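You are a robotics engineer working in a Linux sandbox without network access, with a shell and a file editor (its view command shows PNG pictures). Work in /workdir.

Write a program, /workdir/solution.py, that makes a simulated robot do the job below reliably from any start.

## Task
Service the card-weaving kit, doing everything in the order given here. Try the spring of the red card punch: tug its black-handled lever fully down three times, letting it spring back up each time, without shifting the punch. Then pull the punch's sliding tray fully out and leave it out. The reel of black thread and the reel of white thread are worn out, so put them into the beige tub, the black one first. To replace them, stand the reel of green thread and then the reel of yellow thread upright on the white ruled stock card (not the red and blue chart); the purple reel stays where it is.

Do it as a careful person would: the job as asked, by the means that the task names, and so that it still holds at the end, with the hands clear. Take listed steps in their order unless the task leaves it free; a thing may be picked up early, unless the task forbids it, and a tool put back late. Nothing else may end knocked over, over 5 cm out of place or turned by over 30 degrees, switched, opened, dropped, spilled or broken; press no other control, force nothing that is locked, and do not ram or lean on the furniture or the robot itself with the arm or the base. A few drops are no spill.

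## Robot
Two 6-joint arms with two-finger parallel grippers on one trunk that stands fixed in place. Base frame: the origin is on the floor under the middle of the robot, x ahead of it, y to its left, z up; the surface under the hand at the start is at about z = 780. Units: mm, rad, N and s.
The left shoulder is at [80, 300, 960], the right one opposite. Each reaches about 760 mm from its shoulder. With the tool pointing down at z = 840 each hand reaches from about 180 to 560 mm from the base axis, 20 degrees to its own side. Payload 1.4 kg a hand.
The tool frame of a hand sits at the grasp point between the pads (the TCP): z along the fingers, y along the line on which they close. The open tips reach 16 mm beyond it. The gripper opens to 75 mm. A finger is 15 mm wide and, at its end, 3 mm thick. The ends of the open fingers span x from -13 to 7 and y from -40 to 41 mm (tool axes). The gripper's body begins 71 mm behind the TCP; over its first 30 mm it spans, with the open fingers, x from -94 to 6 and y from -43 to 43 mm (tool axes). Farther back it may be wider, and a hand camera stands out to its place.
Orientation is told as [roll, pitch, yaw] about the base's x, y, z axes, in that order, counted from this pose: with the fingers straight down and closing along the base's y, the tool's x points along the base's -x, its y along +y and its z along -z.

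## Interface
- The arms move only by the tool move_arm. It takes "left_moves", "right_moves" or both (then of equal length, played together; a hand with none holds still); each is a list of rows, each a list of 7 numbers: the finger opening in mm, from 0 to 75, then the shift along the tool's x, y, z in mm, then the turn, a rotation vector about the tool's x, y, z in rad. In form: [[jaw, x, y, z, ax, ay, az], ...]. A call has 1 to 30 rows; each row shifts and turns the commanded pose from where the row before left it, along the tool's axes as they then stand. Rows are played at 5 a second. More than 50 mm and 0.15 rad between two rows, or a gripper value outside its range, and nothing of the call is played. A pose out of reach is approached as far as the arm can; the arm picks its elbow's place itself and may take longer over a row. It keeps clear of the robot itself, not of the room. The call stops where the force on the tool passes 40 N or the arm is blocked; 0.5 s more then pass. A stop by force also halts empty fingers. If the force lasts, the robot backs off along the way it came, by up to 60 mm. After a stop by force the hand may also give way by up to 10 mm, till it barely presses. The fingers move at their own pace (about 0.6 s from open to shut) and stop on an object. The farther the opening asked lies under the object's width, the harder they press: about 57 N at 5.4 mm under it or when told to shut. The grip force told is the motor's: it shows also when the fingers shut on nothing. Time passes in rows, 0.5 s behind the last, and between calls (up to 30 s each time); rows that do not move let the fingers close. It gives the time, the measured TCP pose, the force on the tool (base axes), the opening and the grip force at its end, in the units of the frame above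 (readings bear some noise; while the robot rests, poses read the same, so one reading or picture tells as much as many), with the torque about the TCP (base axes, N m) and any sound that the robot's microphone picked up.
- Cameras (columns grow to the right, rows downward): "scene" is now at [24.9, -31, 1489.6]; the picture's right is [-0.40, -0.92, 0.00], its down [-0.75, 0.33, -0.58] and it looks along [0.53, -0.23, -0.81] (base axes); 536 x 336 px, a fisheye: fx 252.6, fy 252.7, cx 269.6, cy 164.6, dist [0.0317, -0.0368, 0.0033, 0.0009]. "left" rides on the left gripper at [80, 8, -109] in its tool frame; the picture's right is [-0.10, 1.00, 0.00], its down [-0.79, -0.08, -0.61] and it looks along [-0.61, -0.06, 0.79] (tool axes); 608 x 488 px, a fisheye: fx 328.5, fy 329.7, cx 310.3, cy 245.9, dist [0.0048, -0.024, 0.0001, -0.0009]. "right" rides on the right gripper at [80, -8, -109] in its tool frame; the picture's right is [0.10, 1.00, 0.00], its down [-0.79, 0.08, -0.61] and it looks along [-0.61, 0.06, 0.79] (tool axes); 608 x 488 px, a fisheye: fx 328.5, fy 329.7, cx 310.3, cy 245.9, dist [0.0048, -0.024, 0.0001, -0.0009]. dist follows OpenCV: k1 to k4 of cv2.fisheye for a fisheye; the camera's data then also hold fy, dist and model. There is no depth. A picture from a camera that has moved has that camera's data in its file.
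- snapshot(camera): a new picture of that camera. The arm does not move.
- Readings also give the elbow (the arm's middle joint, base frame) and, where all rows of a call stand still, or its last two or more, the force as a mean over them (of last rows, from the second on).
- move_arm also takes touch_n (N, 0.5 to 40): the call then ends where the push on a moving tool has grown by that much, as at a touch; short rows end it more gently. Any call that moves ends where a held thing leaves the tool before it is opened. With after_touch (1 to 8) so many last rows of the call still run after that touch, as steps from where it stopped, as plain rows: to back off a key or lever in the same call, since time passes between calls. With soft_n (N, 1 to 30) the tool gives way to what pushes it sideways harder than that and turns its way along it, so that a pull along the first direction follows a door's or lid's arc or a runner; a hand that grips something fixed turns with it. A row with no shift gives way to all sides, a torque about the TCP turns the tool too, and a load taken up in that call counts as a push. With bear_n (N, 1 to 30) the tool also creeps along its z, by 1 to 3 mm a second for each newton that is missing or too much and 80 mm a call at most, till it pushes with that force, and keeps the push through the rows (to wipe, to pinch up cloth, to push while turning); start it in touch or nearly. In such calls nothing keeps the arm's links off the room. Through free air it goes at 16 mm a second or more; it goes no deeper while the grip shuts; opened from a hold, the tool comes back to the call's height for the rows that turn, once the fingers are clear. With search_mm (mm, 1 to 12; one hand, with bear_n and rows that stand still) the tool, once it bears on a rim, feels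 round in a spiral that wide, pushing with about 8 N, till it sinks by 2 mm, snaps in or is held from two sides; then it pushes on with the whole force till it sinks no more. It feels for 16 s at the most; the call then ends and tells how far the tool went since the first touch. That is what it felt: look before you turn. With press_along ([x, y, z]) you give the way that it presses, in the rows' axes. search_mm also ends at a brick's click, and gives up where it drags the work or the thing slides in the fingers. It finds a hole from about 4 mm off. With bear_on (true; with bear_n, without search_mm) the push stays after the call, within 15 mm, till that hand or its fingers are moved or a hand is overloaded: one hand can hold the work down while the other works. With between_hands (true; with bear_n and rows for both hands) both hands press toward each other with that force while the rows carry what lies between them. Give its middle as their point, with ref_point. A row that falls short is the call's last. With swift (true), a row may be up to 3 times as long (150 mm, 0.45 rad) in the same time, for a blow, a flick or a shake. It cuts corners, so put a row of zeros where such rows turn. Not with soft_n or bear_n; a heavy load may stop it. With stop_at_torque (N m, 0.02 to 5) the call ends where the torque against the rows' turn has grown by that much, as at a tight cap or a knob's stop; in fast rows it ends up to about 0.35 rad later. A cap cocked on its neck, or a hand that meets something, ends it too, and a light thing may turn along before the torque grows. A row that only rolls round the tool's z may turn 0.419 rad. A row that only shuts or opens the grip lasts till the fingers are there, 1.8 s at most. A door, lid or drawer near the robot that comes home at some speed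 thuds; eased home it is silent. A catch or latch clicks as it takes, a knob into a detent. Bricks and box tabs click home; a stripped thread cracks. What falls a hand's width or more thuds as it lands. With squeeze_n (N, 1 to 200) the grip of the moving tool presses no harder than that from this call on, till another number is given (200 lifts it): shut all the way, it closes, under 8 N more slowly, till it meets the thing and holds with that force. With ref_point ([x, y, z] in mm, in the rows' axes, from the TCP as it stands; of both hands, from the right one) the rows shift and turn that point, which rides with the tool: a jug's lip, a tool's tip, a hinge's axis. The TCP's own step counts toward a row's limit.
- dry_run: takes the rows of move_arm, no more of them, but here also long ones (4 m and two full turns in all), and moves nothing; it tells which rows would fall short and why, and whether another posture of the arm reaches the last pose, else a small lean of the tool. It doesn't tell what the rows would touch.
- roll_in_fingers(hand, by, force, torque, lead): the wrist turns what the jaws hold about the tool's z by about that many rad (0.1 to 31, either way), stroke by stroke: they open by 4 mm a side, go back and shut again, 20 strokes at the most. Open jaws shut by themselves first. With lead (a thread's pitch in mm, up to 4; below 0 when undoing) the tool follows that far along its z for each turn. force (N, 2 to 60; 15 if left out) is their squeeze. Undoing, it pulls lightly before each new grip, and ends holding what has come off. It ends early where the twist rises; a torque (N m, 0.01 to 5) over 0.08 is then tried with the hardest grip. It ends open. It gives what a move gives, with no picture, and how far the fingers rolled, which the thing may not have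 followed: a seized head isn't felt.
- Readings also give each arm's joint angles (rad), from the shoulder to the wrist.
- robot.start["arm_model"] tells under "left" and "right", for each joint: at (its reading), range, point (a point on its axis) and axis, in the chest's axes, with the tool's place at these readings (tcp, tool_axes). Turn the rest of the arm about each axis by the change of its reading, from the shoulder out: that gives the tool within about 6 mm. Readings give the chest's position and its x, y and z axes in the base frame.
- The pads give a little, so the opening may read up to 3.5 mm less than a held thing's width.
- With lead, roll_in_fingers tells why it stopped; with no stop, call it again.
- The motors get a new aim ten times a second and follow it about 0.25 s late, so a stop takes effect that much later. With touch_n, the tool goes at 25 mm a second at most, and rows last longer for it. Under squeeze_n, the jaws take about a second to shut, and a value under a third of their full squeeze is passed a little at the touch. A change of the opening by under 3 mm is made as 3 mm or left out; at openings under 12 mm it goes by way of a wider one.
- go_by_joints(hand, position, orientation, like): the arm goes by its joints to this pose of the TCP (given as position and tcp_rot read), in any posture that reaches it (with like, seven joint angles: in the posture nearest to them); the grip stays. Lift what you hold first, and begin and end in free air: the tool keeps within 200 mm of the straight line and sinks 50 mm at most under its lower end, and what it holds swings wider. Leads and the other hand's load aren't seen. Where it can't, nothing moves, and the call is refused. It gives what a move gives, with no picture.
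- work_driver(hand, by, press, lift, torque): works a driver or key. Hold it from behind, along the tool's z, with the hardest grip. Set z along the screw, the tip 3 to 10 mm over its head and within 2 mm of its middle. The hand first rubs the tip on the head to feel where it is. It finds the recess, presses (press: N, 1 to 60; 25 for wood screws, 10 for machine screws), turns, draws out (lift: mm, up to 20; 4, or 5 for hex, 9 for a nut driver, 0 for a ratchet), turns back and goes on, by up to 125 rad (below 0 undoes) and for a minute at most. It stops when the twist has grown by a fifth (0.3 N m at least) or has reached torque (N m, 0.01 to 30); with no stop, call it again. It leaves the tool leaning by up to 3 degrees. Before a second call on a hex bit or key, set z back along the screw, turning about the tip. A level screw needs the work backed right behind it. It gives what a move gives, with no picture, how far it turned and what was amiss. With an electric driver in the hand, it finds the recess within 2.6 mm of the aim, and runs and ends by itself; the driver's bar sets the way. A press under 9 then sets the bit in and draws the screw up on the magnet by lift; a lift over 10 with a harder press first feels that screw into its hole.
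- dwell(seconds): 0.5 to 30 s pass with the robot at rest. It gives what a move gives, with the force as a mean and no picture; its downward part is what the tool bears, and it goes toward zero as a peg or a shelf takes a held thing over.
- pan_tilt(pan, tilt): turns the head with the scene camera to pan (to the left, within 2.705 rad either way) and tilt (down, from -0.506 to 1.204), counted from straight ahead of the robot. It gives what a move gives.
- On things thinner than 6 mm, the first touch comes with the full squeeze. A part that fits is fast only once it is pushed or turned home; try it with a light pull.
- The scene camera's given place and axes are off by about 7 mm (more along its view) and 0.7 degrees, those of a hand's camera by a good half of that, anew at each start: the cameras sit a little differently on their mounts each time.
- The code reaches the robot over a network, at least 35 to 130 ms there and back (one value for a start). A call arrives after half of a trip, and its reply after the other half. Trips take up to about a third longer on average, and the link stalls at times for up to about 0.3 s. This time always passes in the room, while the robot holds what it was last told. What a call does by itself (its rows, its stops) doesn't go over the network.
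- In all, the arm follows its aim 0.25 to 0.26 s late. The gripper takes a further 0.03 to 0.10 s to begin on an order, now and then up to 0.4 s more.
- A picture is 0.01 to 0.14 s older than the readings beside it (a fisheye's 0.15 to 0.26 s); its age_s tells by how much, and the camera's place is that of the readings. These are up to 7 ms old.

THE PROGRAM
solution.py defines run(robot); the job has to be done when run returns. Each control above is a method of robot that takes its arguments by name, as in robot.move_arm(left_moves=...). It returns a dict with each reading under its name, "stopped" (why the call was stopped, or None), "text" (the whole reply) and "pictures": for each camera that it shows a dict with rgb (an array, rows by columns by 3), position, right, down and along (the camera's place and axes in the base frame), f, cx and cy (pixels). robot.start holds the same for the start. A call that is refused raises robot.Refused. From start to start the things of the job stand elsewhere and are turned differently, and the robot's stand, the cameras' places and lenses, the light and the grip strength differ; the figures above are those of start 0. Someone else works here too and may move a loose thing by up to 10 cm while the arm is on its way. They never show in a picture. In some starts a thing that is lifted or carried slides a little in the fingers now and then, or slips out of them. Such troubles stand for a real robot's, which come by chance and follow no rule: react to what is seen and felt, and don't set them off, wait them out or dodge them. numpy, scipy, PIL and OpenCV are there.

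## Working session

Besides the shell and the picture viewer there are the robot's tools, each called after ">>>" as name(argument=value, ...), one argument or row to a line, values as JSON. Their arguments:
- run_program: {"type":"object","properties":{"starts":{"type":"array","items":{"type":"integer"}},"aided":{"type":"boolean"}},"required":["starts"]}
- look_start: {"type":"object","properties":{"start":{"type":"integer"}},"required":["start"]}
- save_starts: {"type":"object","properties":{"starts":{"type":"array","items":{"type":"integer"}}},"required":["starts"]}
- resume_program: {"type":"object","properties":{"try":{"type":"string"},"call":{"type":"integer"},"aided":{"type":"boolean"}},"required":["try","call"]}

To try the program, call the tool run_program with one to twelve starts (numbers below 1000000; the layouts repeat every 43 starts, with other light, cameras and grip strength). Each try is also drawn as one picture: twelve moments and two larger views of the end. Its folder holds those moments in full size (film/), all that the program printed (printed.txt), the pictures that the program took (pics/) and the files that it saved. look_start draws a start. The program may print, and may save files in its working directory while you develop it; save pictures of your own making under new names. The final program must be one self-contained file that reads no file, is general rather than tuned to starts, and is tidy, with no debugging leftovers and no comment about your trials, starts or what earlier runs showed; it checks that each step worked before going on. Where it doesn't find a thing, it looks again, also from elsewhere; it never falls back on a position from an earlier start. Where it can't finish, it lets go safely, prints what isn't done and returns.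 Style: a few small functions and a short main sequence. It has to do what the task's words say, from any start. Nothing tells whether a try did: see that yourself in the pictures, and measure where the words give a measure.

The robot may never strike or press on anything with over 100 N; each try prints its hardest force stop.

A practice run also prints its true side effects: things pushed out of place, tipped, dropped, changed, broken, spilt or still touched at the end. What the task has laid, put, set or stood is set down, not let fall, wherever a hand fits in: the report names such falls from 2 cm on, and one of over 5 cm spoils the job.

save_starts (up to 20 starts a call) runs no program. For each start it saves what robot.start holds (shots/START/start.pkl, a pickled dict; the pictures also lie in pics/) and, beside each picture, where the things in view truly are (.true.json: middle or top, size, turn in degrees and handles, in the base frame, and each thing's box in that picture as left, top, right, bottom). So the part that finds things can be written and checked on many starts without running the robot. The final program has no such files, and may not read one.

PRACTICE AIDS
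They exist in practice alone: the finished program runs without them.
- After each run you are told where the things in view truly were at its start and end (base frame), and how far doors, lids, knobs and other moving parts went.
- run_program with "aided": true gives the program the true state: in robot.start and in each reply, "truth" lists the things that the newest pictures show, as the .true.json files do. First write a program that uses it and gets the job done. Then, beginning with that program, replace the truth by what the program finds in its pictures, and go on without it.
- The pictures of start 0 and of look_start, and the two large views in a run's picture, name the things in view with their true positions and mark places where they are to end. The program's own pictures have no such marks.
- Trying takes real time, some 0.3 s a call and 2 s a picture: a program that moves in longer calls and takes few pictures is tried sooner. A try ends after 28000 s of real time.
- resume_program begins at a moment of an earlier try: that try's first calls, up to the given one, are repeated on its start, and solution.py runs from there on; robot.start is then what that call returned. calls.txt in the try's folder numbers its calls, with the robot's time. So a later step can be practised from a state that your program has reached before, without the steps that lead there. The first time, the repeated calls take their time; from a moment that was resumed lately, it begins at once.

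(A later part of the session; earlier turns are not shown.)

```bash
cd /workdir && cat src/f_bench.py src/g_job.py
```

```text
# ---------------------------------------------------------------- the bench: what is where, and how to get there

GUESS, FOUND, LIKELY, SURE = 0.4, 0.55, 0.6, 0.65  # scores of a fit
LEVEL = X + Y
LYING = about(Z, np.arange(12) * np.pi / 12) @ about(Y, np.pi / 2)
# For the search of each thing: the grid's step and the turns that look different.
SEARCHES = {"punch": (16, np.arange(40) * np.pi / 20), "card": (12, np.arange(12) * np.pi / 12),
            "dish": (6, [0]), "tub": (10, [0]), **dict.fromkeys(REELS, (4, [0]))}
# Views that calibrate a hand: heading in the sweep, tilt, yaw, lean (degrees), reach and height over the table.
SURVEY = [(-32, 8, 10, 0, 330, 200), (-24, 32, 30, -12, 520, 190), (-12, 12, -35, 14, 390, 170),
          (0, 0, 50, 0, 280, 170), (2, 34, -10, 0, 540, 180), (14, 14, 30, -16, 400, 200),
          (24, 30, -35, 12, 490, 200), (32, 6, -15, 0, 330, 190)]
YAWS = rad(np.arange(0, 360, 10))


def upright(reel):
    return abs(reel[2, 2]) > 0.97


def whole(name):
    return "punch" if name in ("lever", "tray") else name


def way_in(goals, rise, slant, pitch=0.0, steps=4):
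    """Paths (n, steps, 4, 4) that come down by rise to goal poses, from slant back and tilted further by pitch.

    They begin a little nearer to the robot, since the arm reaches less far higher up.
    """
    share, back, away = np.linspace(1, 0, steps)[:, None], np.cross(Z, goals[:, :3, 1]), place(goals) * LEVEL
    shift = share[..., None] * rise * (Z + np.reshape(slant, (-1, 1)) * back - 0.1 * away / length(away)[:, None])
    return (rigid(shift=shift) @ goals @ about(Y, -share * pitch)).swapaxes(0, 1)


class Bench:
    """Both hands, their views so far, and the poses of the things."""

    def __init__(self, robot):
        self.robot, self.things, self.views, self.ties = robot, {}, [], []
        self.hands = [Hand(robot, side) for side in ("right", "left")]
        self.working, self.tugs, self.pulled, self.placed = None, 0, 0.0, set()

    def within(self, name, points):
        """Whether points lie over the inside of the tub or the dish."""
        if name not in self.things:
            return np.zeros(np.shape(points)[:-1], bool)
        return length((points - place(self.things[name]))[..., :2]) < {"tub": 55, "dish": 42}[name]

    def floor(self, points):
        return TABLE + 4 * (self.within("tub", points) | self.within("dish", points))

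    def binned(self, name):
        return name in REELS and name in self.things and self.within("tub", place(self.things[name]))

    def note(self, name, pose):
        """Take down a thing's new pose; its parts and what is in it go along."""
        for reel in filter(self.binned, REELS if name == "tub" else ()):
            self.things[reel] = rigid(shift=place(pose - self.things[name])) @ self.things[reel]
        self.things[name] = pose
        if name == "punch":
            self.things.update(lever=pose @ lever_frame(0), tray=pose @ rigid(shift=TAB - self.pulled * X))

    def slide_tray(self, pulled):
        self.pulled = pulled
        self.note("punch", self.things["punch"])

    def vacant(self, name, spots):
        """The spots that no other thing of the same kind takes up."""
        kind, room = (REELS, 24) if name in REELS else (("tub", "dish", "card"), 70)
        for other in without(self.things, name).keys() & kind:
            spots = spots[length((spots - place(self.things[other]))[:, :2]) > room]
        return spots

    def search(self, name, views, middle=None, lying=False):
        """Look for a thing in views, around a point or anywhere in reach."""
        step, turns = SEARCHES[name]
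        if middle is None:
            spots = grid(np.arange(-200, 950, step), np.arange(-1100, 1100, step), [TABLE])
            reach = np.min([length((spots - hand.points[0])[:, :2]) for hand in self.hands], 0)
            shown = np.any([length(spots - place(view.pose)) < 1.6 * view.range for view in views], 0)
            spots = spots[(reach > 200) & (reach < 780) & shown]
        else:
            spots = grid(*(np.arange(m - 130, m + 130, step) for m in middle[:2]), [TABLE])
        if name in REELS:
            spots[:, 2] = self.floor(spots) + (REEL_RADIUS if lying else REEL_HALF)
        turns = LYING if lying else about(Z, np.array(turns))
        poses = (rigid(shift=self.vacant(name, spots))[:, None] @ turns).reshape(-1, 4, 4)
        pattern = "known punch" if name == "punch" and self.pulled else name
        return fit(pattern, views, poses, 0.08 * Z * (len(turns) > 1), step / 2 * LEVEL)

    def obstacles(self, name, view):
        """A view with what the other things, and a reel in the hand, hide of a thing."""
        things = without(self.things, whole(name))
        if view.hand.held:
            things[view.hand.held] = view.hand.tool(view.q) @ view.hand.load
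        return view.behind(things)

    def update(self, name, view, doubt=0.0):
        """Find a known thing again, at its place or else around it. Returns whether it was found.

        doubt: by how much a new place must fit better than the old one to be believed.
        """
        old, views = self.things[name], [self.obstacles(name, view)]
        turns = name in ("punch", "card") or name in REELS and not upright(old)
        pattern = "known " + name if name == "punch" or name in REELS and not doubt else name
        if name in SEARCHES:
            pose, score = fit(pattern, views, old[None], 0.03 * Z * turns, 4 * LEVEL, loyalty=0.004)
        else:
            across = Z if name == "lever" else Y
            pose, score = best(name, views, old @ rigid(shift=np.outer(np.arange(-10, 10, 0.5), across)))
        if name in SEARCHES and score < SURE - 1.6 * doubt:
            elsewhere = self.search(name, views, place(old))
            pose, score = elsewhere if elsewhere[1] > max(SURE, score + 0.15) else (pose, score)
        if score >= max(FOUND, best(pattern, views, old[None])[1]) + doubt:
            self.note(name, pose)
        return score >= FOUND

    def look_in_tub(self, name, view):
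        """See where a reel that is in the tub has come to rest."""
        spots = carry(self.things["tub"], grid(*[np.arange(-39, 40, 3)] * 2, [4]))
        spots = rigid(shift=self.vacant(name, spots[length((spots - place(self.things["tub"]))[:, :2]) < 39]))
        views, found = [self.obstacles(name, view)], []
        for turns, height in ((np.eye(4)[None], REEL_HALF), (LYING, REEL_RADIUS)):
            poses = (spots[:, None] @ rigid(shift=height * Z) @ turns).reshape(-1, 4, 4)
            found.append(fit("known " + name, views, poses, 0.08 * Z, 1.5 * LEVEL))
        pose, score = max(found, key=lambda each: each[1])
        if score >= FOUND:
            self.note(name, pose)
        return score >= FOUND

    def sight(self, name, eyes, point):
        """Clearance of the lines of sight from camera places to a point of a thing."""
        line = rigid(shift=point + np.linspace(0.1, 0.9, 15)[:, None, None] * (eyes - point)).reshape(-1, 4, 4)
        return gaps(without(self.things, name), line, np.zeros((1, 4)))[1:].min(0, initial=99).reshape(15, -1).min(0)

    def look(self, hand):
        """Take a view and tie it to the earlier ones by the table's grain."""
        view = hand.view()
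        view.find_grain()
        for other in sorted(self.views, key=lambda v: length(place(v.pose) - place(view.pose)))[:6]:
            shared = shared_grain(view, other)
            if shared:
                self.ties.append((view, other, *shared))
        self.views.append(view)
        if hand.tips is not None:
            calibrate(hand, self.views, self.ties)
        view.find_tones(300)
        return view

    def forget(self):
        """Free the memory of the views so far; only their grain is still of use."""
        for view in self.views:
            view.tones = view.matches = None

    def in_plain_view(self, name, view):
        point, eye = place(self.things[name]) + 20 * Z, place(view.pose)
        return (np.isfinite(view.read(view.tones, point[None, None])).all() and length(point - eye) < 400
                and (name == "punch" or self.sight(name, eye[None], point)[0] > 8))

    def refresh(self, hand, wanted):
        """Look, and bring the things in plain view up to date. Returns whether the wanted one is among them."""
        view, found, before = self.look(hand), False, dict(self.things)
        hand.check_load()
        for name in [name for name in (*SEARCHES, "lever", "tray") if name in self.things]:
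            if name == wanted:
                found = self.update(name, view)
            elif self.binned(name):
                if wanted == "tub":
                    self.look_in_tub(name, view)
            elif name in SEARCHES and self.in_plain_view(name, view):
                self.update(name, view, doubt=0.1)
        shift = place(self.things[wanted] - before[wanted])
        for name, old in before.items():  # a small shift is the hand's own error, which holds for the neighbours too
            if self.things[name] is old and length(shift) < 8 and length(place(old - before[wanted])) < 70:
                self.things[name] = rigid(shift=shift) @ old
        return found

    def choose(self, hands, paths, costs, jaw, things, room=12.0, loads=None):
        """Cost, hand and index of the cheapest path of tool poses (n, steps, 4, 4), given reach and clearance.

        loads: the pose in the tool's frame of the reel that is carried along each path.
        """
        least, balls, goals = (np.inf, None, None), hand_balls(jaw), paths[:, -1]
        for hand in hands:
            swing = np.abs(wrap(bearing(goals[:, :3, 1]) - np.pi / 2 - hand.heading(place(goals))))
            own = np.where(swing < 2.3, costs + 2 * swing + length(place(goals) - hand.points[0]) / 200, np.inf)
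            for batch in np.array_split(np.argsort(own), len(own) // 400 + 1):
                worst = np.zeros((len(batch), 2))
                for step in range(paths.shape[1])[::-1]:
                    batch, worst = (each[own[batch] + worst.sum(1) < least[0]] for each in (batch, worst))
                    if not len(batch):
                        break
                    q, reached = hand.solve(paths[batch, step])
                    batch, worst, q = batch[reached], worst[reached], q[reached]
                    cost = crowding(gaps(things, paths[batch, step], balls), room)
                    if loads is not None:
                        clear = gaps(without(things, "gripped"), paths[batch, step] @ loads[batch], REEL_BALLS)
                        cost += crowding(clear[1:] + 2, 9)
                    worst = np.maximum(worst, np.c_[cost, hand.strain(q)])
                total = own[batch] + worst.sum(1)
                if (total < least[0]).any():
                    least = total.min(), hand, batch[total.argmin()]
        if least[1] is None:
            raise Failed("no clear way within reach")
        return least

    def travel(self, hand, pose, pace=40.0):
        """Go to a tool pose by the joints, in an arch as high as the things on the way ask."""
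        if self.working not in (None, hand):
            self.park(self.working)
        self.working = hand
        hand.settle()
        along = np.linspace(0, 1, 25)[:, None]
        line = hand.aim + along * (hand.solve(pose[None])[0][0] - hand.aim)
        arches = grid([0], -np.arange(0, 0.7, 0.06), [0, 0.25], [0], [0], [0])
        ways = np.clip(line + arches[:, None] * np.sin(np.pi * along) ** 0.5, *hand.limits.T)
        poses, points = hand.tool(ways.reshape(-1, 6)), place(hand.tool(line))
        lack = np.zeros(len(ways))
        for things, wanted in ((self.things, 28), ({}, 100 if hand.load is None else 25)):
            room = hand.room(things, poses).reshape(len(ways), -1)
            wanted = np.minimum(wanted, np.minimum(room[0, 0] + 0.3 * length(points - points[0]),
                                                   room[0, -1] + 0.3 * length(points - points[-1])))
            lack += np.maximum(wanted - 2 - room, 0).max(1) * (1 if things else 0.1)
        hand.glide(ways[lack.argmin(), 1:], pace)

    def around(self, hand, heading, reach, height):
        """A pose in the arm's own polar terms."""
        return rigid(heading * Z, [*hand.points[0, :2], TABLE + height]) @ rigid(shift=reach * X)

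    def park(self, hand):
        self.working = None
        self.travel(hand, self.around(hand, rad(25) * np.sign(hand.points[0, 1]), 250, 210) @ attitude(0, rad(5)))
        self.working = None

    def survey(self, hand):
        """Sweep the table with a hand's camera, and calibrate the hand on those views."""
        punch, outward, views = self.things["punch"], np.sign(hand.points[0, 1]), []
        middle = outward * np.clip(outward * (hand.heading(place(punch)) + bearing(punch[:3, 0])) / 2, -0.35, 1.0)
        for heading, tilt, yaw, lean, reach, height in SURVEY:
            pose = self.around(hand, middle + rad(heading), reach, height) @ attitude(rad(yaw), rad(tilt), rad(lean))
            while hand.room(self.things, pose[None])[0] < 55:
                pose = rigid(shift=10 * Z - 10 * about(Z, middle + rad(heading))[:3, 0]) @ pose
            self.travel(hand, pose)
            views.append(self.look(hand))
        hand.tips = np.array([find_fingertip(views, uv) for uv in views[0].pixels(FINGERTIPS, hand.lens())])
        calibrate(hand, self.views, self.ties)

    def view_point(self, hands, name, point, side):
        """Bring a hand's camera to where it sees a point, from the side asked if it can. Returns the hand."""
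        yaw, tilt, distance = grid(YAWS, rad(np.arange(0, 56, 5)), [155, 210]).T
        poses = rigid(shift=point) @ attitude(yaw, tilt) @ rigid(shift=np.outer(distance, (0.1, 0, -1)))
        hidden = np.maximum(15 - self.sight(name, place(poses @ hands[0].lens()), point), 0)
        nearest = min(hands, key=lambda hand: length(point - hand.points[0]))
        costs = 8 * np.abs(tilt - 0.2) + 8 * np.abs(wrap(yaw - nearest.heading(point) - side)) + distance / 50 + 2 * hidden
        _, hand, index = self.choose(hands, poses[:, None], costs, OPEN, self.things, room=50)
        self.travel(hand, poses[index])
        return hand

    def peer(self, name):
        """Look for a reel straight down into the tub; rolled sideways, a hand gets its camera over a far one too."""
        tub = place(self.things["tub"])
        hand = min(self.hands, key=lambda hand: length(tub - hand.points[0]))
        tilt, roll, back = grid(rad(np.arange(25, 56, 5)), rad([-110, -90, 90, 110]), np.arange(0, 121, 15)).T
        turns = attitude(hand.heading(tub), tilt) @ about(Z, roll)
        eyes = carry(rigid(hand.heading(tub) * Z, tub), 270 * Z - np.outer(back, X))
        poses = rigid(shift=eyes - place(turns @ hand.lens())) @ turns
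        _, _, index = self.choose([hand], poses[:, None], 10 * tilt + (back / 25) ** 2, OPEN, self.things, room=40)
        self.travel(hand, poses[index])
        return self.look_in_tub(name, self.look(hand))
< truncated lines 271-366 >
...lan_lever(bench):
    """The way to the handle (3 poses) and down its arc.

    One finger goes over the handle and one under it, like a wrench, since the wrist is too soft for a sideways pull.
    """
    roll, swing, slope = rad(grid([-90, 90], np.arange(-40, 41, 5), np.arange(0, 17, 2))).T
    share = np.linspace(0, 1, 4)
    holds = attitude(swing[:, None], np.pi / 2 + np.outer(slope, 1 - share)) @ about(Z, roll[:, None])
    arcs = bench.things["lever"] @ about(Y, -LEVER_TRAVEL * share) @ rigid(shift=-HANDLE * X) @ holds @ rigid(shift=3 * X)
    paths = np.concatenate([arcs[:, :1] @ rigid(shift=np.outer([-84, -56, -28], Z)), arcs], 1)
    costs = 5 * np.abs(swing) + 15 * slope
    _, hand, index = bench.choose(bench.hands, paths, costs, LEVER_JAW, without(bench.things, "lever"))
    return hand, paths[index], LEVER_JAW


def lever_angle(bench, hand):
    """How far down the lever is, going by the hand that holds it."""
    x, _, z = place(np.linalg.inv(bench.things["lever"]) @ hand.tool())
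    return np.arctan2(-z, -x)


def pull_down(bench, hand, count):
    """Turn the gripped lever till more force takes it no farther, then yield to its spring."""
    rest, force, thrust, way = bench.things["lever"], 2.5, 3.0, []
    while len(way) < 18 and hand.width() > 12:
        way.append(hand.q)
        angle = lever_angle(bench, hand)
        if angle > LEVER_TRAVEL - rad(1.5):
            bench.tugs = count
        lever = rest @ about(Y, -angle)
        inward, _, up = lever[:3, :3].T
        lacking = hand.haul(rest @ about(Y, -STROKE) @ np.linalg.inv(rest) @ hand.tool(), thrust * inward - force * up, -up,
                            place(np.linalg.inv(hand.tool()) @ lever @ rigid(shift=-385 * X)))
        if bench.tugs == count and lever_angle(bench, hand) < angle + STROKE / 3:
            break
        force = min(force + 0.65 + np.clip(lacking, -1, 0.6), 11)
        thrust = np.clip(thrust + 0.5 * hand.told("wrist_force") @ inward, -5, 12)  # so as not to drag the punch
    hand.glide(way[min(4, len(way) - 1):][::-1], 10)


def tug_lever(bench, count):
    """Grip the handle, pull it fully down and let it spring back."""
    if bench.tugs >= count:
        return
    hand, path = bench.approach("lever", lambda: plan_lever(bench))
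    try:
        if hand.follow(path[1:4], 3) and 14 < hand.grip(0, 70) < 28:
            pull_down(bench, hand, count)
    finally:
        hand.grip(OPEN)
        hand.steer(path[0])
    if bench.tugs < count:
        bench.inspect("tray")  # shows the whole punch
        raise Failed("the lever was missed or did not go fully down")


def see_lever_up(bench):
    """The look before each tug shows that the lever is up; this is the look after the last."""
    bench.approach("lever", lambda: plan_lever(bench))


def plan_tray(bench):
    """The way to the tab (4 poses), out along the runner, and up (1 pose)."""
    tab, left = bench.things["tray"], TRAY_TRAVEL - bench.pulled
    first, last, swing, roll, hurry, height = grid(rad(np.arange(25, 62, 3)), rad(np.arange(10, 50, 5)),
                                                   rad([-10, 0, 10]), rad([-15, 0, 15]), [1, 1.5], [0, 3, 6]).T
    share = np.linspace(0, 1, 7)
    tilts = first[:, None] + (last - first)[:, None] * np.minimum(hurry[:, None] * share, 1)
    pulls = (tab @ rigid(shift=np.outer(height, Z))[:, None] @ rigid(shift=np.outer(-left * share, X))
             @ attitude(swing[:, None], tilts) @ about(Z, roll[:, None]) @ rigid(shift=(2, 0, -6)))
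    paths = np.concatenate([way_in(pulls[:, 0], 42, 0.6)[:, :-1], pulls, way_in(pulls[:, -1], 45, 0)[:, :1]], 1)
    costs = 6 * np.abs(first - last) + 2 * np.abs(first - 0.7) + 30 * np.abs(swing) + 20 * np.abs(roll) + hurry + height / 4
    _, hand, index = bench.choose(bench.hands, paths, costs, TRAY_JAW, without(bench.things, "tray"), room=15)
    return hand, paths[index], TRAY_JAW


def draw_out(hand, runner, out):
    """Take the gripped tray along the runner's poses and on, till a firm pull takes it no farther."""
    force = 2.5
    for pose in runner:
        force = min(force + np.clip(hand.haul(pose, force * out, out), 0, 1.5), TRAY_PULL)
    for _ in range(8):
        force, beyond = min(force + 1.5, TRAY_PULL), place(hand.tool() - runner[-1]) @ out
        if beyond > 25 or hand.width() < 26:
            break
        hand.haul(rigid(shift=(beyond + 5) * out) @ runner[-1], force * out, out)
        if force == TRAY_PULL and place(hand.tool() - runner[-1]) @ out < beyond + 0.7:
            break
    hand.haul(hand.tool(), 0 * out, out)


def tray_is_out(bench):
    """Look from above how far out the tray is."""
    bench.inspect("tray")
    punch = bench.things["punch"]
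    slides = punch @ rigid(shift=TAB - grid(np.arange(TRAY_TRAVEL + 1), np.arange(-3, 4), [0]))
    tab, score = best("tray", bench.views[-1:], slides)
    if score >= GUESS:
        pulled = place(slides[0] - tab) @ punch[:3, 0]
        bench.slide_tray(pulled if pulled > 10 else 0)  # a shut tray's place is better known from the punch
    return score >= GUESS and bench.pulled > TRAY_TRAVEL - 5


def pull_tray(bench):
    """Pinch the tray's tab, draw it to its stop and see that it stays there."""
    if tray_is_out(bench):
        return
    hand, path = bench.approach("tray", lambda: plan_tray(bench))
    if not hand.follow(path[1:4], 2) or not 26 < hand.grip(0, 15) < 44:
        raise Failed("the tray's tab was missed")
    bench.slide_tray(TRAY_TRAVEL)
    draw_out(hand, path[4:-1], -bench.things["punch"][:3, 0])
    hand.grip(TRAY_JAW)
    hand.steer(path[-1])
    if not tray_is_out(bench):
        raise Failed("the tray is not fully out")


# ---------------------------------------------------------------- the reels

PICK_JAW, RELEASE_JAW = 46, {"tub": 36, "card": 46}


def standing_error(bench, hand, axes):
    """The least lean at which a hand can set a reel on the card, for each of its axes in the tool's frame."""
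    yaw, tilt = grid(YAWS, rad(np.arange(-45, 51, 5))).T
    poses = rigid(shift=place(bench.things["card"]) + 50 * Z) @ attitude(yaw, tilt)
    ups = poses[hand.solve(poses)[1], 2, :3]
    return np.arccos(np.abs(axes @ ups.T).max(1, initial=0).clip(0, 1))


def plan_pick(bench, name, goal):
    """The way to a reel, for a hand and in a hold that can take it to its goal."""
    reel = bench.things[name]
    axis = reel[:3, 2] * np.copysign(1, reel[2, 2])
    yaw, tilt, lean = grid(YAWS, rad(np.arange(0 if upright(reel) else -45, 56, 5)), rad(np.arange(-24, 25, 8))).T
    turns = attitude(yaw, tilt, lean)
    askew = np.abs(np.arcsin(turns[:, :3, 1] @ axis))
    fair = askew < (0.43 if upright(reel) else 0.15)
    turns, costs = turns[fair], (4 * np.abs(tilt - 0.25) + 6 * np.abs(lean) + 25 * askew)[fair]
    which, along, slant = grid(np.arange(len(turns)), [4, 9, 13] if upright(reel) else [-7, 0, 7], [0, 0.4]).T
    which = which.astype(int)
    goals = rigid(shift=place(reel) + np.outer(along, axis)) @ turns[which] @ rigid(shift=(2, 0, -9))
    costs = costs[which] + np.abs(along - 9 * upright(reel) * (goal == "tub")) / 3 + 2 * slant
    paths, loads, options = way_in(goals, 52, slant), np.linalg.inv(goals) @ reel, []
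    things = {**without(bench.things, name), "gripped": reel}
    for hand in bench.hands:
        if goal == "card":
            extra = 400 * standing_error(bench, hand, axis @ turns[:, :3, :3])[which] ** 2
        else:
            extra = max(0, length((place(bench.things["tub"]) - hand.points[0])[:2]) - 600)
        with contextlib.suppress(Failed):
            options.append(bench.choose([hand], paths, costs + extra, PICK_JAW, things, loads=loads))
    if not options:
        raise Failed(f"no way to grip the {name} reel")
    _, hand, index = min(options, key=lambda option: option[0])
    return hand, paths[index], PICK_JAW


def on_card(bench, hand):
    """Tool axes that hold the reel upright and spots that leave room for a second, each with their costs."""
    up = -hand.load[:3, 2] * np.copysign(1, hand.load[2, 2])
    yaw, off = grid(YAWS, rad(np.arange(-20, 21, 5))).T
    spots = grid([-38, -30, -15, 0, 15, 30, 38], [-12, 0, 12], [0])
    return (attitude(yaw, np.arctan2(-up[0], -up[2]) + off, np.arcsin(up[1])), 400 * off ** 2,
            carry(bench.things["card"], spots), np.abs(np.abs(spots[:, 0]) - 30) / 5 + np.abs(spots[:, 1]) / 4)


def in_tub(bench, hand):
    """Tool axes, and spots as low in the tub as the hand may get and to one side, each with their costs."""
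    middle = place(bench.things["tub"])
    yaw, tilt, lean = rad(grid(np.arange(-45, 46, 15), np.arange(10, 56, 5), [-16, -8, 0, 8, 16])).T
    spots = np.vstack([ring(radius, z, count) for radius, count in ((27, 16), (14, 6)) for z in range(2, 39, 4)])
    spots = spots[spots[:, 0] > -15]
    return (attitude(hand.heading(middle) + yaw, tilt, lean), 4 * np.abs(tilt - 0.25) + 4 * np.abs(lean),
            carry(rigid(hand.heading(middle) * Z, middle), spots), (spots[:, 2] / 5) ** 2 - np.minimum(np.abs(spots[:, 1]), 19))


def plan_put(bench, hand, goal):
    """The way to set the held reel down on the card or in the tub."""
    turns, turn_costs, spots, spot_costs = (on_card if goal == "card" else in_tub)(bench, hand)
    spots[:, 2] += bench.floor(spots) - TABLE
    feet = place(turns @ hand.load)
    feet[:, 2] = carry(turns @ hand.load, REEL_BALLS[:, :3])[..., 2].min(1)
    goals = (rigid(shift=spots[:, None] - feet) @ turns).reshape(-1, 4, 4)
    paths = way_in(goals, 52, 0.1) if goal == "card" else way_in(goals, 115, 0.05, 0.1, 7)
    things = {"binned" if bench.binned(name) else name: pose for name, pose in bench.things.items()}
    _, _, index = bench.choose([hand], paths, np.add.outer(spot_costs, turn_costs).ravel(), RELEASE_JAW[goal], things,
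                               room=10, loads=np.broadcast_to(hand.load, goals.shape))
    return hand, paths[index], hand.jaw


def pick(bench, name, goal):
    """Grip a reel and lift it. Returns the hand."""
    hand, path = bench.approach(name, lambda: plan_pick(bench, name, goal))
    if not hand.follow(path[1:], 1.6) or not 20 < hand.grip(0, 20) < 36:
        raise Failed(f"the {name} reel was missed")
    hand.held, hand.load, hand.way_back = name, np.linalg.inv(hand.tool()) @ bench.things.pop(name), path
    hand.load[1, 3] = 0  # the fingers have centred it
    bench.placed.discard(name)
    for pose in path[-2::-1]:
        hand.steer(pose)
    bench.look(hand)
    hand.check_load()
    return hand


def let_go(bench, hand, jaw):
    bench.things[hand.held], hand.held, hand.load = hand.tool() @ hand.load, None, None
    hand.grip(jaw)


def set_down(bench, hand, path, jaw, feel):
    """Bring the held reel down a path, feel for the ground if asked, let go and back off."""
    hand.follow(path[1:], 2)
    for _ in range(4 * feel):
        if hand.borne() < TOUCH - 1:
            hand.steer(rigid(shift=-3 * Z) @ hand.tool())
    hand.check_load()
    if hand.tool()[2, 3] > path[-1, 2, 3] + REEL_HALF:  # more than a reel can slide in the fingers
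        bench.things["snag"] = rigid(shift=place(hand.tool() @ hand.load) - 2 * REEL_HALF * Z)
        raise Failed(f"the {hand.held} reel met something on its way down")
    let_go(bench, hand, jaw)
    for pose in path[-2::-1]:
        if pose[2, 3] > hand.tool()[2, 3] + 5:
            hand.steer(pose)
    hand.grip(OPEN)


def put(bench, hand, goal):
    name = hand.held
    try:
        hand, path = bench.approach(goal, lambda: plan_put(bench, hand, goal))
    finally:
        bench.things.pop("snag", None)
    set_down(bench, hand, path, RELEASE_JAW[goal], feel=goal == "card")
    bench.placed.add(name)


def arrived(bench, name, goal):
    """Look whether a reel is in the tub, or stands wholly on the card; one that fell there is to be set down anew."""
    bench.inspect(goal)
    if not (bench.binned(name) and (bench.look_in_tub(name, bench.views[-1]) or bench.peer(name))):
        bench.inspect(name)
    if goal == "tub":
        return bench.binned(name)
    x, y, _ = np.abs(place(np.linalg.inv(bench.things["card"]) @ bench.things[name]))
    return name in bench.placed and upright(bench.things[name]) and x < 63.5 - REEL_RADIUS and y < 38 - REEL_RADIUS


def move_reel(bench, name, goal):
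    """Take a reel to its goal, unless it is there, and see that it has arrived."""
    hand = bench.working
    if not (hand and hand.held):
        if arrived(bench, name, goal):
            return
        hand = pick(bench, name, goal)
    put(bench, hand, goal)
    if not arrived(bench, name, goal):
        raise Failed(f"the {name} reel is not where it was put")


# ---------------------------------------------------------------- the job

def recover(bench):
    """After a mishap, free the working hand; a reel that it still holds stays in it."""
    hand = bench.working
    if hand is None:
        return
    hand.reading = bench.robot.dwell(seconds=1.5)
    hand.settle()
    if hand.held and hand.width() < 18:
        name = hand.held
        let_go(bench, hand, PICK_JAW)
        below = place(bench.things[name])
        bench.things[name] = rigid(shift=[*below[:2], bench.floor(below) + REEL_HALF])
    elif not hand.held:
        hand.grip(max(hand.jaw, hand.width() + 16))
    bench.withdraw(hand)


def retry(bench, step, *arguments):
    for left in range(5)[::-1]:
        bench.forget()
        try:
            return step(bench, *arguments)
        except (Failed, bench.robot.Refused) as trouble:
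            print(trouble)
            with contextlib.suppress(Failed, bench.robot.Refused):
                recover(bench)
            if not left:
                raise


def clear_hands(bench):
    """Take a reel that is still held back to where it came from, and draw the hand away."""
    hand = bench.working
    if hand and hand.held:
        bench.travel(hand, hand.way_back[0], 25)
        set_down(bench, hand, hand.way_back, PICK_JAW, feel=True)
    if hand:
        bench.park(hand)


STEPS = [
    ("the first tug at the lever", tug_lever, 1),
    ("the second tug", tug_lever, 2),
    ("the third tug", tug_lever, 3),
    ("seeing the lever spring back", see_lever_up),
    ("pulling the tray out", pull_tray),
    ("the black reel into the tub", move_reel, "black", "tub"),
    ("the white reel into the tub", move_reel, "white", "tub"),
    ("the green reel onto the card", move_reel, "green", "card"),
    ("the yellow reel onto the card", move_reel, "yellow", "card"),
    ("seeing that the green reel still stands there", move_reel, "green", "card"),
]


def run(robot):
    bench, left = Bench(robot), list(STEPS)
    try:
        bench.explore()
        while left:
            retry(bench, *left[0][1:])
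            left.pop(0)
    except (Failed, robot.Refused) as trouble:
        print(f"Stopped: {trouble}. Not done: {', '.join(step[0] for step in left)}.")
    with contextlib.suppress(Failed, robot.Refused):
        retry(bench, clear_hands)
```

```bash
cd /workdir && sed -n 268,360p src/f_bench.py; sed -n 1,14p src/g_job.py
```

```text
        _, _, index = self.choose([hand], poses[:, None], 10 * tilt + (back / 25) ** 2, OPEN, self.things, room=40)
        self.travel(hand, poses[index])
        return self.look_in_tub(name, self.look(hand))

    def inspect(self, name, hands=None):
        """Look at a thing afresh; if it is not about its old place, from other sides and then all over."""
        part, name, hands, first = name, whole(name), hands or self.hands, len(self.views)
        for side in (0, 0.8, -0.8):
            hand = self.view_point(hands, part, place(self.things[part]) + 15 * Z, side)
            if self.refresh(hand, name) or side and self.locate(name, self.views[first:], place(self.things[name])):
                return
        self.hunt(name, hands, first)

    def locate(self, name, views, middle=None, least=LIKELY):
        """Search for a thing in several views; a reel may lie or lean. Returns whether it was found."""
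        found = [self.search(name, views, middle)]
        if name in REELS and found[0][1] < SURE:
            pose, _ = self.search(name, views, middle, lying=True)
            found.append(fit(name, views, pose[None], 0.2, 3))
        pose, score = max(found, key=lambda each: each[1])
        if score >= least:
            self.note(name, pose)
        return score >= least

    def hunt(self, name, hands, first):
        """Sweep all that the hands reach for a thing. A reel that was lost and shows nowhere may be in the tub."""
        for hand in hands:
            for heading in rad(np.array([45, 20, -5, -30, -55, -80])) * -np.sign(hand.points[0, 1]):
                for reach in (420, 600):
                    with contextlib.suppress(Failed):
                        self.view_point([hand], name, place(self.around(hand, heading, reach, 40)), 0)
                    self.look(hand)
                if self.locate(name, self.views[-4:]):
                    return
        lost = name in REELS and name in self.things
        if not (lost and (self.binned(name) or self.peer(name)) or self.locate(name, self.views[first:], least=FOUND)):
            raise Failed(f"the {name} {'reel ' * (name in REELS)}is nowhere to be seen")

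    def glance(self, pan):
        """A view from the head."""
        self.robot.pan_tilt(pan=pan, tilt=0.9)
        self.robot.dwell(seconds=0.5)
        view = View(self.robot.snapshot(camera="scene")["pictures"]["scene"])
        view.find_tones(900)
        return view

    def explore(self):
        """Find the punch from the head, then calibrate both hands and find everything with them."""
        for hand in self.hands:
            hand.glide(hand.solve((rigid(shift=[-30, 0, 70]) @ hand.tool())[None])[0])
            self.park(hand)
        views = [self.glance(pan) for pan in (0, -0.7)]
        if not (self.locate("punch", views)
                or self.locate("punch", views + [self.glance(pan) for pan in (-1.4, 0.7, 1.4)], least=GUESS)):
            raise Failed("the punch is nowhere to be seen")
        for hand in self.hands:
            self.survey(hand)
        self.hands = [hand for hand in self.hands if sum(tie[0].hand is hand for tie in self.ties) >= 6]
        if not self.hands:
            raise Failed("the table's grain is too faint to steer by")
        for name in SEARCHES:
            middle = place(self.things[name]) if name in self.things else None
            if not self.locate(name, self.views, middle) and name != "purple":
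                self.hunt(name, self.hands, 0)

    def approach(self, name, plan):
        """Hover at the start of a planned path till a look shows nothing moved. Returns the hand and the path."""
        for _ in range(5):
            hand, path, jaw = plan()
            before = dict(self.things)
            self.travel(hand, path[0], 25 if hand.held else 40)
            if not hand.held:
                hand.grip(jaw)
            hand.steer(path[0], 5)
            if not self.refresh(hand, name):
                self.inspect(whole(name), [hand] if hand.held else None)
            elif all(length(place(self.things[key] - before[key])) < 8 for key in before):
                return hand, self.things[name] @ np.linalg.inv(before[name]) @ path
        raise Failed(f"could not get over the {name}")

    def withdraw(self, hand):
        """Back a hand out of wherever it is, by the clearest way up."""
        rise = 120 if self.within("tub", place(hand.tool())) else 50
        slant, pitch = grid([0, 0.15, 0.3, 0.6, 1.5], [0, 0.2]).T
        ways = way_in(np.tile(hand.tool(), (len(slant), 1, 1)), rise, slant, pitch, 6)[:, -2::-1]
        poses = ways.reshape(-1, 4, 4)
        room = np.where(hand.solve(poses)[1], np.minimum(hand.room(self.things, poses), 15), -20)
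        for pose in ways[room.reshape(len(ways), -1).sum(1).argmax()]:
            hand.steer(pose)


# ---------------------------------------------------------------- the punch

STROKE = rad(3)  # by which the lever is turned at a time
LEVER_JAW, TRAY_JAW = 66, 52
TRAY_PULL = 8.0  # well short of what would drag the punch


def plan_lever(bench):
    """The way to the handle (3 poses) and down its arc.

    One finger goes over the handle and one under it, like a wrench, since the wrist is too soft for a sideways pull.
    """
```

```bash
cd /workdir && cat dev/spy.py dev/lib.py dev/show.py dev/last.sh dev/build.sh tmp/drop.py tmp/x.py; ls runs | tail -12
```

```text
# ---- development logging
import sys, time, pickle, traceback
np.set_printoptions(precision=1, suppress=True, linewidth=200)
_log = open('log.txt', 'w'); _S = dict(n=0, bench=None, pics=0, clock=0)
def L(*a): print(*a, file=_log, flush=True)
def _att(p, h):
    yaw = bearing(p[:3, 1]) - np.pi / 2; q = np.linalg.inv(about(Z, yaw)) @ p
    return f"{place(p)} y{np.degrees(wrap(yaw - h.heading(place(p)))):.0f} t{np.degrees(np.arctan2(-p[2,0], -p[2,2])):.0f} l{np.degrees(np.arcsin(p[2,1])):.0f}"
def _where():
    f = sys._getframe(2); names = []
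    while f:
        n = f.f_code.co_name
        if n == 'run': break
        if n not in ('play', 'glide', 'call', 'retry', '<lambda>', 'wrapper'): names.append(n)
        f = f.f_back
    return '>'.join(names[::-1])
def _truth(r, h, q):
    out = ''
    for t in r.get('truth', ()):
        old = _S.setdefault('seen', {}).setdefault(t['name'], t['centre'])
        if t['name'] in ('waste tub', 'bead dish', 'card punch', 'pasteboard stock card') and length(np.subtract(old, t['centre'])) > 1.5:
            out += f" MOVED {t['name']} {np.subtract(t['centre'], old)}"; _S['seen'][t['name']] = t['centre']
    reels = [t for t in r.get('truth', ()) if t['name'] == 'thread spool']
    if h.held and reels:
        est = h.tool(q) @ h.load; t = min(reels, key=lambda t: length(t['centre'] - place(est) + _S.get('gauge', 0)))
        if _S.get('heldname') != (h.held, id(h.load)): _S['heldname'] = (h.held, id(h.load)); _S['gauge'] = (place(est) - t['centre']) * (1, 1, 0)
        out += f" in hand {(t['centre'] + _S['gauge'] - place(est)) @ h.tool(q)[:3, :3]} tilt {t.get('tilt')}/{np.degrees(np.arccos(min(1, abs(est[2, 2])))):.0f} foot {t['foot_top_z'][0]:.0f}"
    return out
class _Spy:
    def __init__(s, robot): s._r = robot; s.start = robot.start; s.Refused = robot.Refused
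    def __getattr__(s, name):
        def call(**k):
            r = getattr(s._r, name)(**k); _S['n'] += 1
            b = _S['bench']
            if name == 'snapshot':
                _S['pics'] += 1; L(f"#{_S['n']} picture {_S['pics']} {k['camera']} {_where()}")
                if 'truth' in r: _S.setdefault('truths', {})[_S['n']] = r['truth']
            elif name == 'move_arm' and b:
                side = 'left' if 'left_moves' in k else 'right'; h = _S['hands'][side]; _S['clock'] = r['clock']
                q = np.array(r[side + '_joint angles'])[JOINTS] + h.slack
                L(f"#{_S['n']} {r['clock']:.0f}s {_where()} {side[0]} n{len(k[side + '_moves'])} {_att(h.tool(q), h)} F{np.array(r[side + '_wrist_force'])} w{r[side + '_gripper_width']} g{r[side + '_grip_force']}"
                  + (f" STOP {r['stopped']}" if r['stopped'] else '') + ''.join(' |' + l for l in r['text'].split('\n') if 'sound' in l.lower() or 'heard' in l.lower()) + _truth(r, h, q))
                if 'truth' in r: _S.setdefault('truths', {})[_S['n']] = r['truth']
            return r
        return call
def _patch(owner, name, after):
    old = getattr(owner, name) if isinstance(owner, type) else owner[name]
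    def wrapper(*a, **k):
        t = time.process_time(); r = old(*a, **k); after(r, time.process_time() - t, *a, **k); return r
    setattr(owner, name, wrapper) if isinstance(owner, type) else owner.__setitem__(name, wrapper)
def _init(r, t, b, robot): _S['bench'] = b; _S['hands'] = {h.side: h for h in b.hands}
_patch(Bench, '__init__', _init)
def _fit(r, t, name, views, poses, *a, **k):
    b = _S["bench"]; old = b.things.get(name.split()[-1])
    L(f"   fit {name} v{len(views)} n{len(poses)} {place(r[0])} yaw{np.degrees(bearing(r[0][:3,0])):.0f} up{r[0][2,2]:.2f} s{r[1]:.2f}" + (f" moved {place(r[0]) - place(old)}" if old is not None else '') + f" {t:.1f}s")
_patch(globals(), 'fit', _fit)
for _n in ('plan_lever', 'plan_tray', 'plan_pick', 'plan_put'):
    _patch(globals(), _n, lambda r, t, *a, _n=_n, **k: L(f"   {_n} {[x for x in a if isinstance(x, str)]} {r[0].side} {_att(r[1][0], r[0])} .. {_att(r[1][3], r[0])} .. {_att(r[1][-1], r[0])} {t:.1f}s"))
def _look(r, t, b, hand):
    r.log = dict(n=_S['n'], things=dict(b.things), tool=hand.tool(), load=hand.load, held=hand.held, pose=r.pose.copy())
    L(f"   view {len(b.views) - 1} ties {sum(x[0] is r for x in b.ties)} {t:.1f}s")
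_patch(Bench, 'look', _look)
_patch(Bench, 'update', lambda r, t, b, name, *a, **k: L(f"   update {name} {r}") if name in ('lever', 'tray') else 0)
def _play(r, t, h, path, **k):
    _S.setdefault('plays', []).append(dict(n=_S['n'], side=h.side, aim=h.aim.copy(), q=h.q - h.slack, F=h.told('wrist_force'), T=h.told('torque'), where=_where()))
    L(f"      lag {1000 * (h.aim - h.q + h.slack)} T{h.told('torque') * 10}") if _S.get('verbose') and 'survey' not in _where() else 0
_patch(Hand, 'play', _play); _S['verbose'] = 0
def _dump(name):
    b = _S['bench']; index = {id(v): i for i, v in enumerate(b.views)}
    views = [{**{k: x for k, x in v.__dict__.items() if k not in ('hand', 'tones', 'matches')}, 'side': v.hand.side} for v in b.views]
    for v in views: v['rgb'] = cv2.imencode('.png', v['rgb'])[1]; v['free'] = cv2.imencode('.png', v['free'])[1]
    hands = {s: {k: x for k, x in h.__dict__.items() if k not in ('robot', 'reading')} for s, h in _S['hands'].items()}
    rest = {k: x for k, x in b.__dict__.items() if k not in ('robot', 'views', 'ties', 'hands', 'working')}
    pickle.dump(dict(start=_S['start'], views=views, things=b.things, plays=_S.get('plays'), truths=_S.get('truths'), n=_S['n'], rest=rest, hands=hands,
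                     sides=[h.side for h in b.hands], working=b.working and b.working.side,
                     ties=[(index[id(a)], index[id(c)], r, s) for a, c, r, s in b.ties]), open(name, 'wb'))
def _restore(robot, file):
    d = pickle.load(open(file, 'rb')); now = robot.start; robot.start = _S['start'] = d['start']; b = Bench(robot); H = _S['hands']
    for s, h in H.items(): h.__dict__.update(d['hands'][s]); h.reading = now
    b.__dict__.update(d['rest']); b.hands = [H[s] for s in d['sides']]; b.working = H.get(d['working']); _S['n'] = d['n']
    for x in d['views']:
        v = View.__new__(View); v.__dict__.update(x); v.hand = H[x['side']]
        v.rgb = cv2.imdecode(x['rgb'], 1); v.free = cv2.imdecode(x['free'], 0); b.views.append(v)
    b.ties = [(b.views[a], b.views[c], r, s) for a, c, r, s in d['ties']]
    return b
def _mark(r, t, *a, **k):
    if _S.get('marks'): _dump(f"state{_S['n']}.pkl"); L(f"== state {_S['n']}")
_patch(Bench, 'explore', _mark); _patch(globals(), 'retry', _mark)
_run = run
def run(robot):
    t = time.process_time(); _S['start'] = robot.start
    try:
        _run(_Spy(robot))
    except Exception:
        print(traceback.format_exc()[-400:]); L(traceback.format_exc())
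    print(f"calls {_S['n']} pictures {_S['pics']} cpu {time.process_time() - t:.0f} MB {__import__('resource').getrusage(0).ru_maxrss // 1024}")
    _dump('bench.pkl')
import sys, pickle, glob, time, json, os
sys.path.insert(0,'/workdir/dev')
from mont import mont
def source(*names):
    return ''.join(open(f).read() for f in sorted(glob.glob('/workdir/src/*.py')) if not names or os.path.basename(f)[0] in names)
exec(source()); from scipy.optimize import least_squares
np.set_printoptions(precision=2, suppress=True, linewidth=170)
class FakeRobot:
    def __init__(s,start): s.start=start
class Data: pass
def load(folder):
    d=pickle.load(open(folder+'/data.pkl','rb')); D=Data(); D.raw=d
    D.robot=FakeRobot(d['start'])
    D.hands={s:Hand(D.robot,s) for s in ('right','left')}
    for s,h in D.hands.items(): h.errors=d['hands'][s]['errors']; h.tips=d['hands'][s]['tips']
    def mk(x):
        v=View.__new__(View); v.__dict__.update(x)
        if x['side']!='scene': v.hand=D.hands[x['side']]
        return v
    D.views=[mk(x) for x in d['views']]; D.scene=[mk(x) for x in d['scene']]
    D.ties=[(D.views[a],D.views[b],r,s) for a,b,r,s in d['ties']]
    D.truth=list(d['truth'])
    n=int(folder.split('start')[-1])
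    for f in glob.glob(f'/workdir/shots/{n}/pics/*.true.json'):
        for t in json.load(open(f))['things']:
            if not any(u['name']==t['name'] and length(np.subtract(u['centre'],t['centre']))<5 for u in D.truth): D.truth.append(t)
    T={}
    by=lambda n:[t for t in D.truth if t['name']==n]
    t=by('card punch lever')[0]
    yaw=np.arctan2(t['axis'][0],-t['axis'][1])
    T['punch']=rigid(shift=[*t['pivot'][:2],TABLE])@about(Z,yaw)@rigid(shift=-120*X)
    for n,k in (('waste tub','tub'),('bead dish','dish'),('pasteboard stock card','card')):
        if by(n): t=by(n)[0]; T[k]=rigid(Z*rad(t['yaw'] if k=='card' else 0),[*t['centre'][:2],TABLE])
    T.setdefault('dish',T['punch']@rigid(shift=[-40,-230,0]))
    D.T=T; D.reels=[np.array([*t['centre'][:2],np.mean(t['foot_top_z'])]) for t in by('thread spool')]
    return D
def dots(v,pts,im,col,s=1):
    for u in v.pixels(np.asarray(pts,float)):
        if abs(u).max()<2000: cv2.circle(im,tuple(np.round((u+.5)*s*16-8).astype(int)),10,col,-1,cv2.LINE_AA,4)
def truth_things(D,f):
    G=pickle.load(open(f+'/gauge.pkl','rb')) if os.path.exists(f+'/gauge.pkl') else np.eye(4)
    T={k:G@p for k,p in D.T.items()}; R=carry(G,np.array(D.reels)); loc=carry(np.linalg.inv(T['punch']),R)
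    rest=sorted([i for i in range(len(R)) if loc[i,2]<23 and length(loc[i,:2]-[-150,-530])>5],key=lambda i:-loc[i,1])
    for i,c in enumerate(R):
        name=('black' if loc[i,1]>-230 else 'white') if loc[i,2]>23 else 'purple' if i not in rest else ['green','yellow'][rest.index(i)]
        T[name]=rigid(shift=c)
    T['lever']=T['punch']@lever_frame(0); T['tray']=T['punch']@rigid(shift=TAB)
    return T
def bench(folder):
    d=pickle.load(open(folder+'/bench.pkl','rb')); b=Bench(FakeRobot(d['start'])); b.raw=d
    H={h.side:h for h in b.hands}
    for s,h in H.items(): h.errors=d['hands'][s]['errors']; h.tips=d['hands'][s]['tips']
    for x in d['views']:
        v=View.__new__(View); v.__dict__.update(x); v.hand=H[x['side']]
        v.rgb=cv2.imdecode(x['rgb'],1); v.free=cv2.imdecode(x['free'],0); v.find_tones(300); b.views.append(v)
    b.ties=[(b.views[a],b.views[c],r,s) for a,c,r,s in d['ties']]; b.things=d['things']; b.H=H
    return b
COLS=[(0,255,0),(0,0,255),(255,255,0),(255,0,255),(0,255,255),(255,128,0)]
def draw(v,things,s=1.0,gamma=0.7,crop=None,terms=None):
    im=(255*(v.rgb[...,::-1]/255.)**gamma).astype(np.uint8); im=cv2.resize(im,None,fx=s,fy=s,interpolation=cv2.INTER_CUBIC)
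    for n,p in things.items():
        for k,t in enumerate(PATTERNS.get(n,[])):
            if terms is None or k in terms: dots(v,carry(p,t[1]),im,COLS[k],s)
    if crop is not None:
        c,r=crop; u=(v.pixels(np.array([c],float))[0]*s).astype(int); r=int(r*s)
        im=cv2.copyMakeBorder(im,2*r,2*r,2*r,2*r,cv2.BORDER_CONSTANT); u=np.clip(u,-r,np.array(im.shape[1::-1])-3*r)
        im=im[u[1]+r:u[1]+3*r,u[0]+r:u[0]+3*r]
    return np.ascontiguousarray(im[::-1,::-1])
exec(open('/workdir/dev/lib.py').read())
import types
b=bench(glob.glob(f'/workdir/runs/{sys.argv[1]}*')[0]); cols,s=int(sys.argv[2]),float(sys.argv[3]); ims=[]
for a in sys.argv[4:]:
    v=b.views[int(a)] if a[0]!='#' else min(b.views,key=lambda v:abs(v.log['n']-int(a[1:])))
    i=b.views.index(v); T=dict(b.views[min(i+1,len(b.views)-1)].log['things']); v.pose=v.log['pose']
    if v.log['held']: T[v.log['held']]=v.log['tool']@v.log['load']
    im=draw(v,T,s,0.65,terms=[0]); cv2.putText(im,f"{i} #{v.log['n']}",(5,18),0,0.6,(0,255,255),2); ims.append(im)
mont(ims,'/workdir/tmp/a.png',cols)
#!/bin/sh
# compact log of the newest run, continuation lines joined
cat $(ls -d /workdir/runs/${1:-*} | tail -1)/log.txt | grep -v "File\|\^" | sed 's/_run>//; s/tug_lever>//; s/ T\[.*//' | awk '/^      /{sub(/^ +/," "); printf "%s",$0; next}{printf "\n%s",$0}' | tr -s ' ' | cut -c1-230
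#!/bin/sh
cd /workdir; cat src/*.py > solution.py; [ "$1" = clean ] || cat dev/spy.py $1 >> solution.py; python3 -c "import ast;ast.parse(open('/workdir/solution.py').read())"
_S['marks']=1; _S['dropped']={}; _play0=Hand.play; _dice=[]
def _drop(self, path, **o):
    if not _dice: _dice.append(np.random.default_rng(int(abs(_S['start']['right_position'][0]*1000+_S['start']['left_position'][1]*77))))
    if self.held and not o:
        left=_S['dropped'][self.held]=_S['dropped'].get(self.held,int(_dice[0].integers(4,7)))-1
        if left==0:
            k=int(_dice[0].integers(len(path)//2,len(path)+1)); L('== DROP',self.held)
            _play0(self,path[:k])
            if self.held in ('green','yellow') or _dice[0].random()<0.5:
                p=self.tool(); opts=np.array([rigid(shift=12*Z)@p@about(a,s) for a,s in ((Y,-0.75),(X,0.75),(X,-0.75))]); q,ok=self.solve(opts)
                ok&=self.room(_S['bench'].things,opts)>8
                if ok.any(): self.glide([q[_dice[0].choice(np.flatnonzero(ok))]],20)
            self.jaw=44; _play0(self,[self.aim]*3); self.jaw=0; _play0(self,[self.aim]*4)
            raise Failed('emulated slip of '+self.held)
    _play0(self,path,**o)
Hand.play=_drop
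_patch(Bench,'peer',lambda r,t,b,n: L(f"   peer {n} {r}"))
_S['marks']=1
def ang(h): return [x['now'] for x in h.reading.get('truth',()) if 'lever' in x['name'] or 'tray' in x['name']]
def _h(r,t,h,p,f,d,*a):
    s,u=between(h.nominal(h.q),h.nominal(h.aim))
    L(f"      HAUL f{f@d:.1f} lack{r:.1f} lag{length(s):.0f} est{np.degrees(lever_angle(_S['bench'],h)):.1f} {ang(h)} w{h.width()}")
_patch(Hand,'haul',_h)
_patch(globals(),'best',lambda r,t,name,v,p: L(f"   best {name} {r[1]:.2f} {place(np.linalg.inv(_S['bench'].things[name])@r[0])}") if name in ('lever','tray') and len(p)>1 else 0)
048_start49
048_start51
049_start52
049_start53
049_start54
049_start56
049_start57
050_start52
050_start53
050_start57
050_start58
050_start59
```

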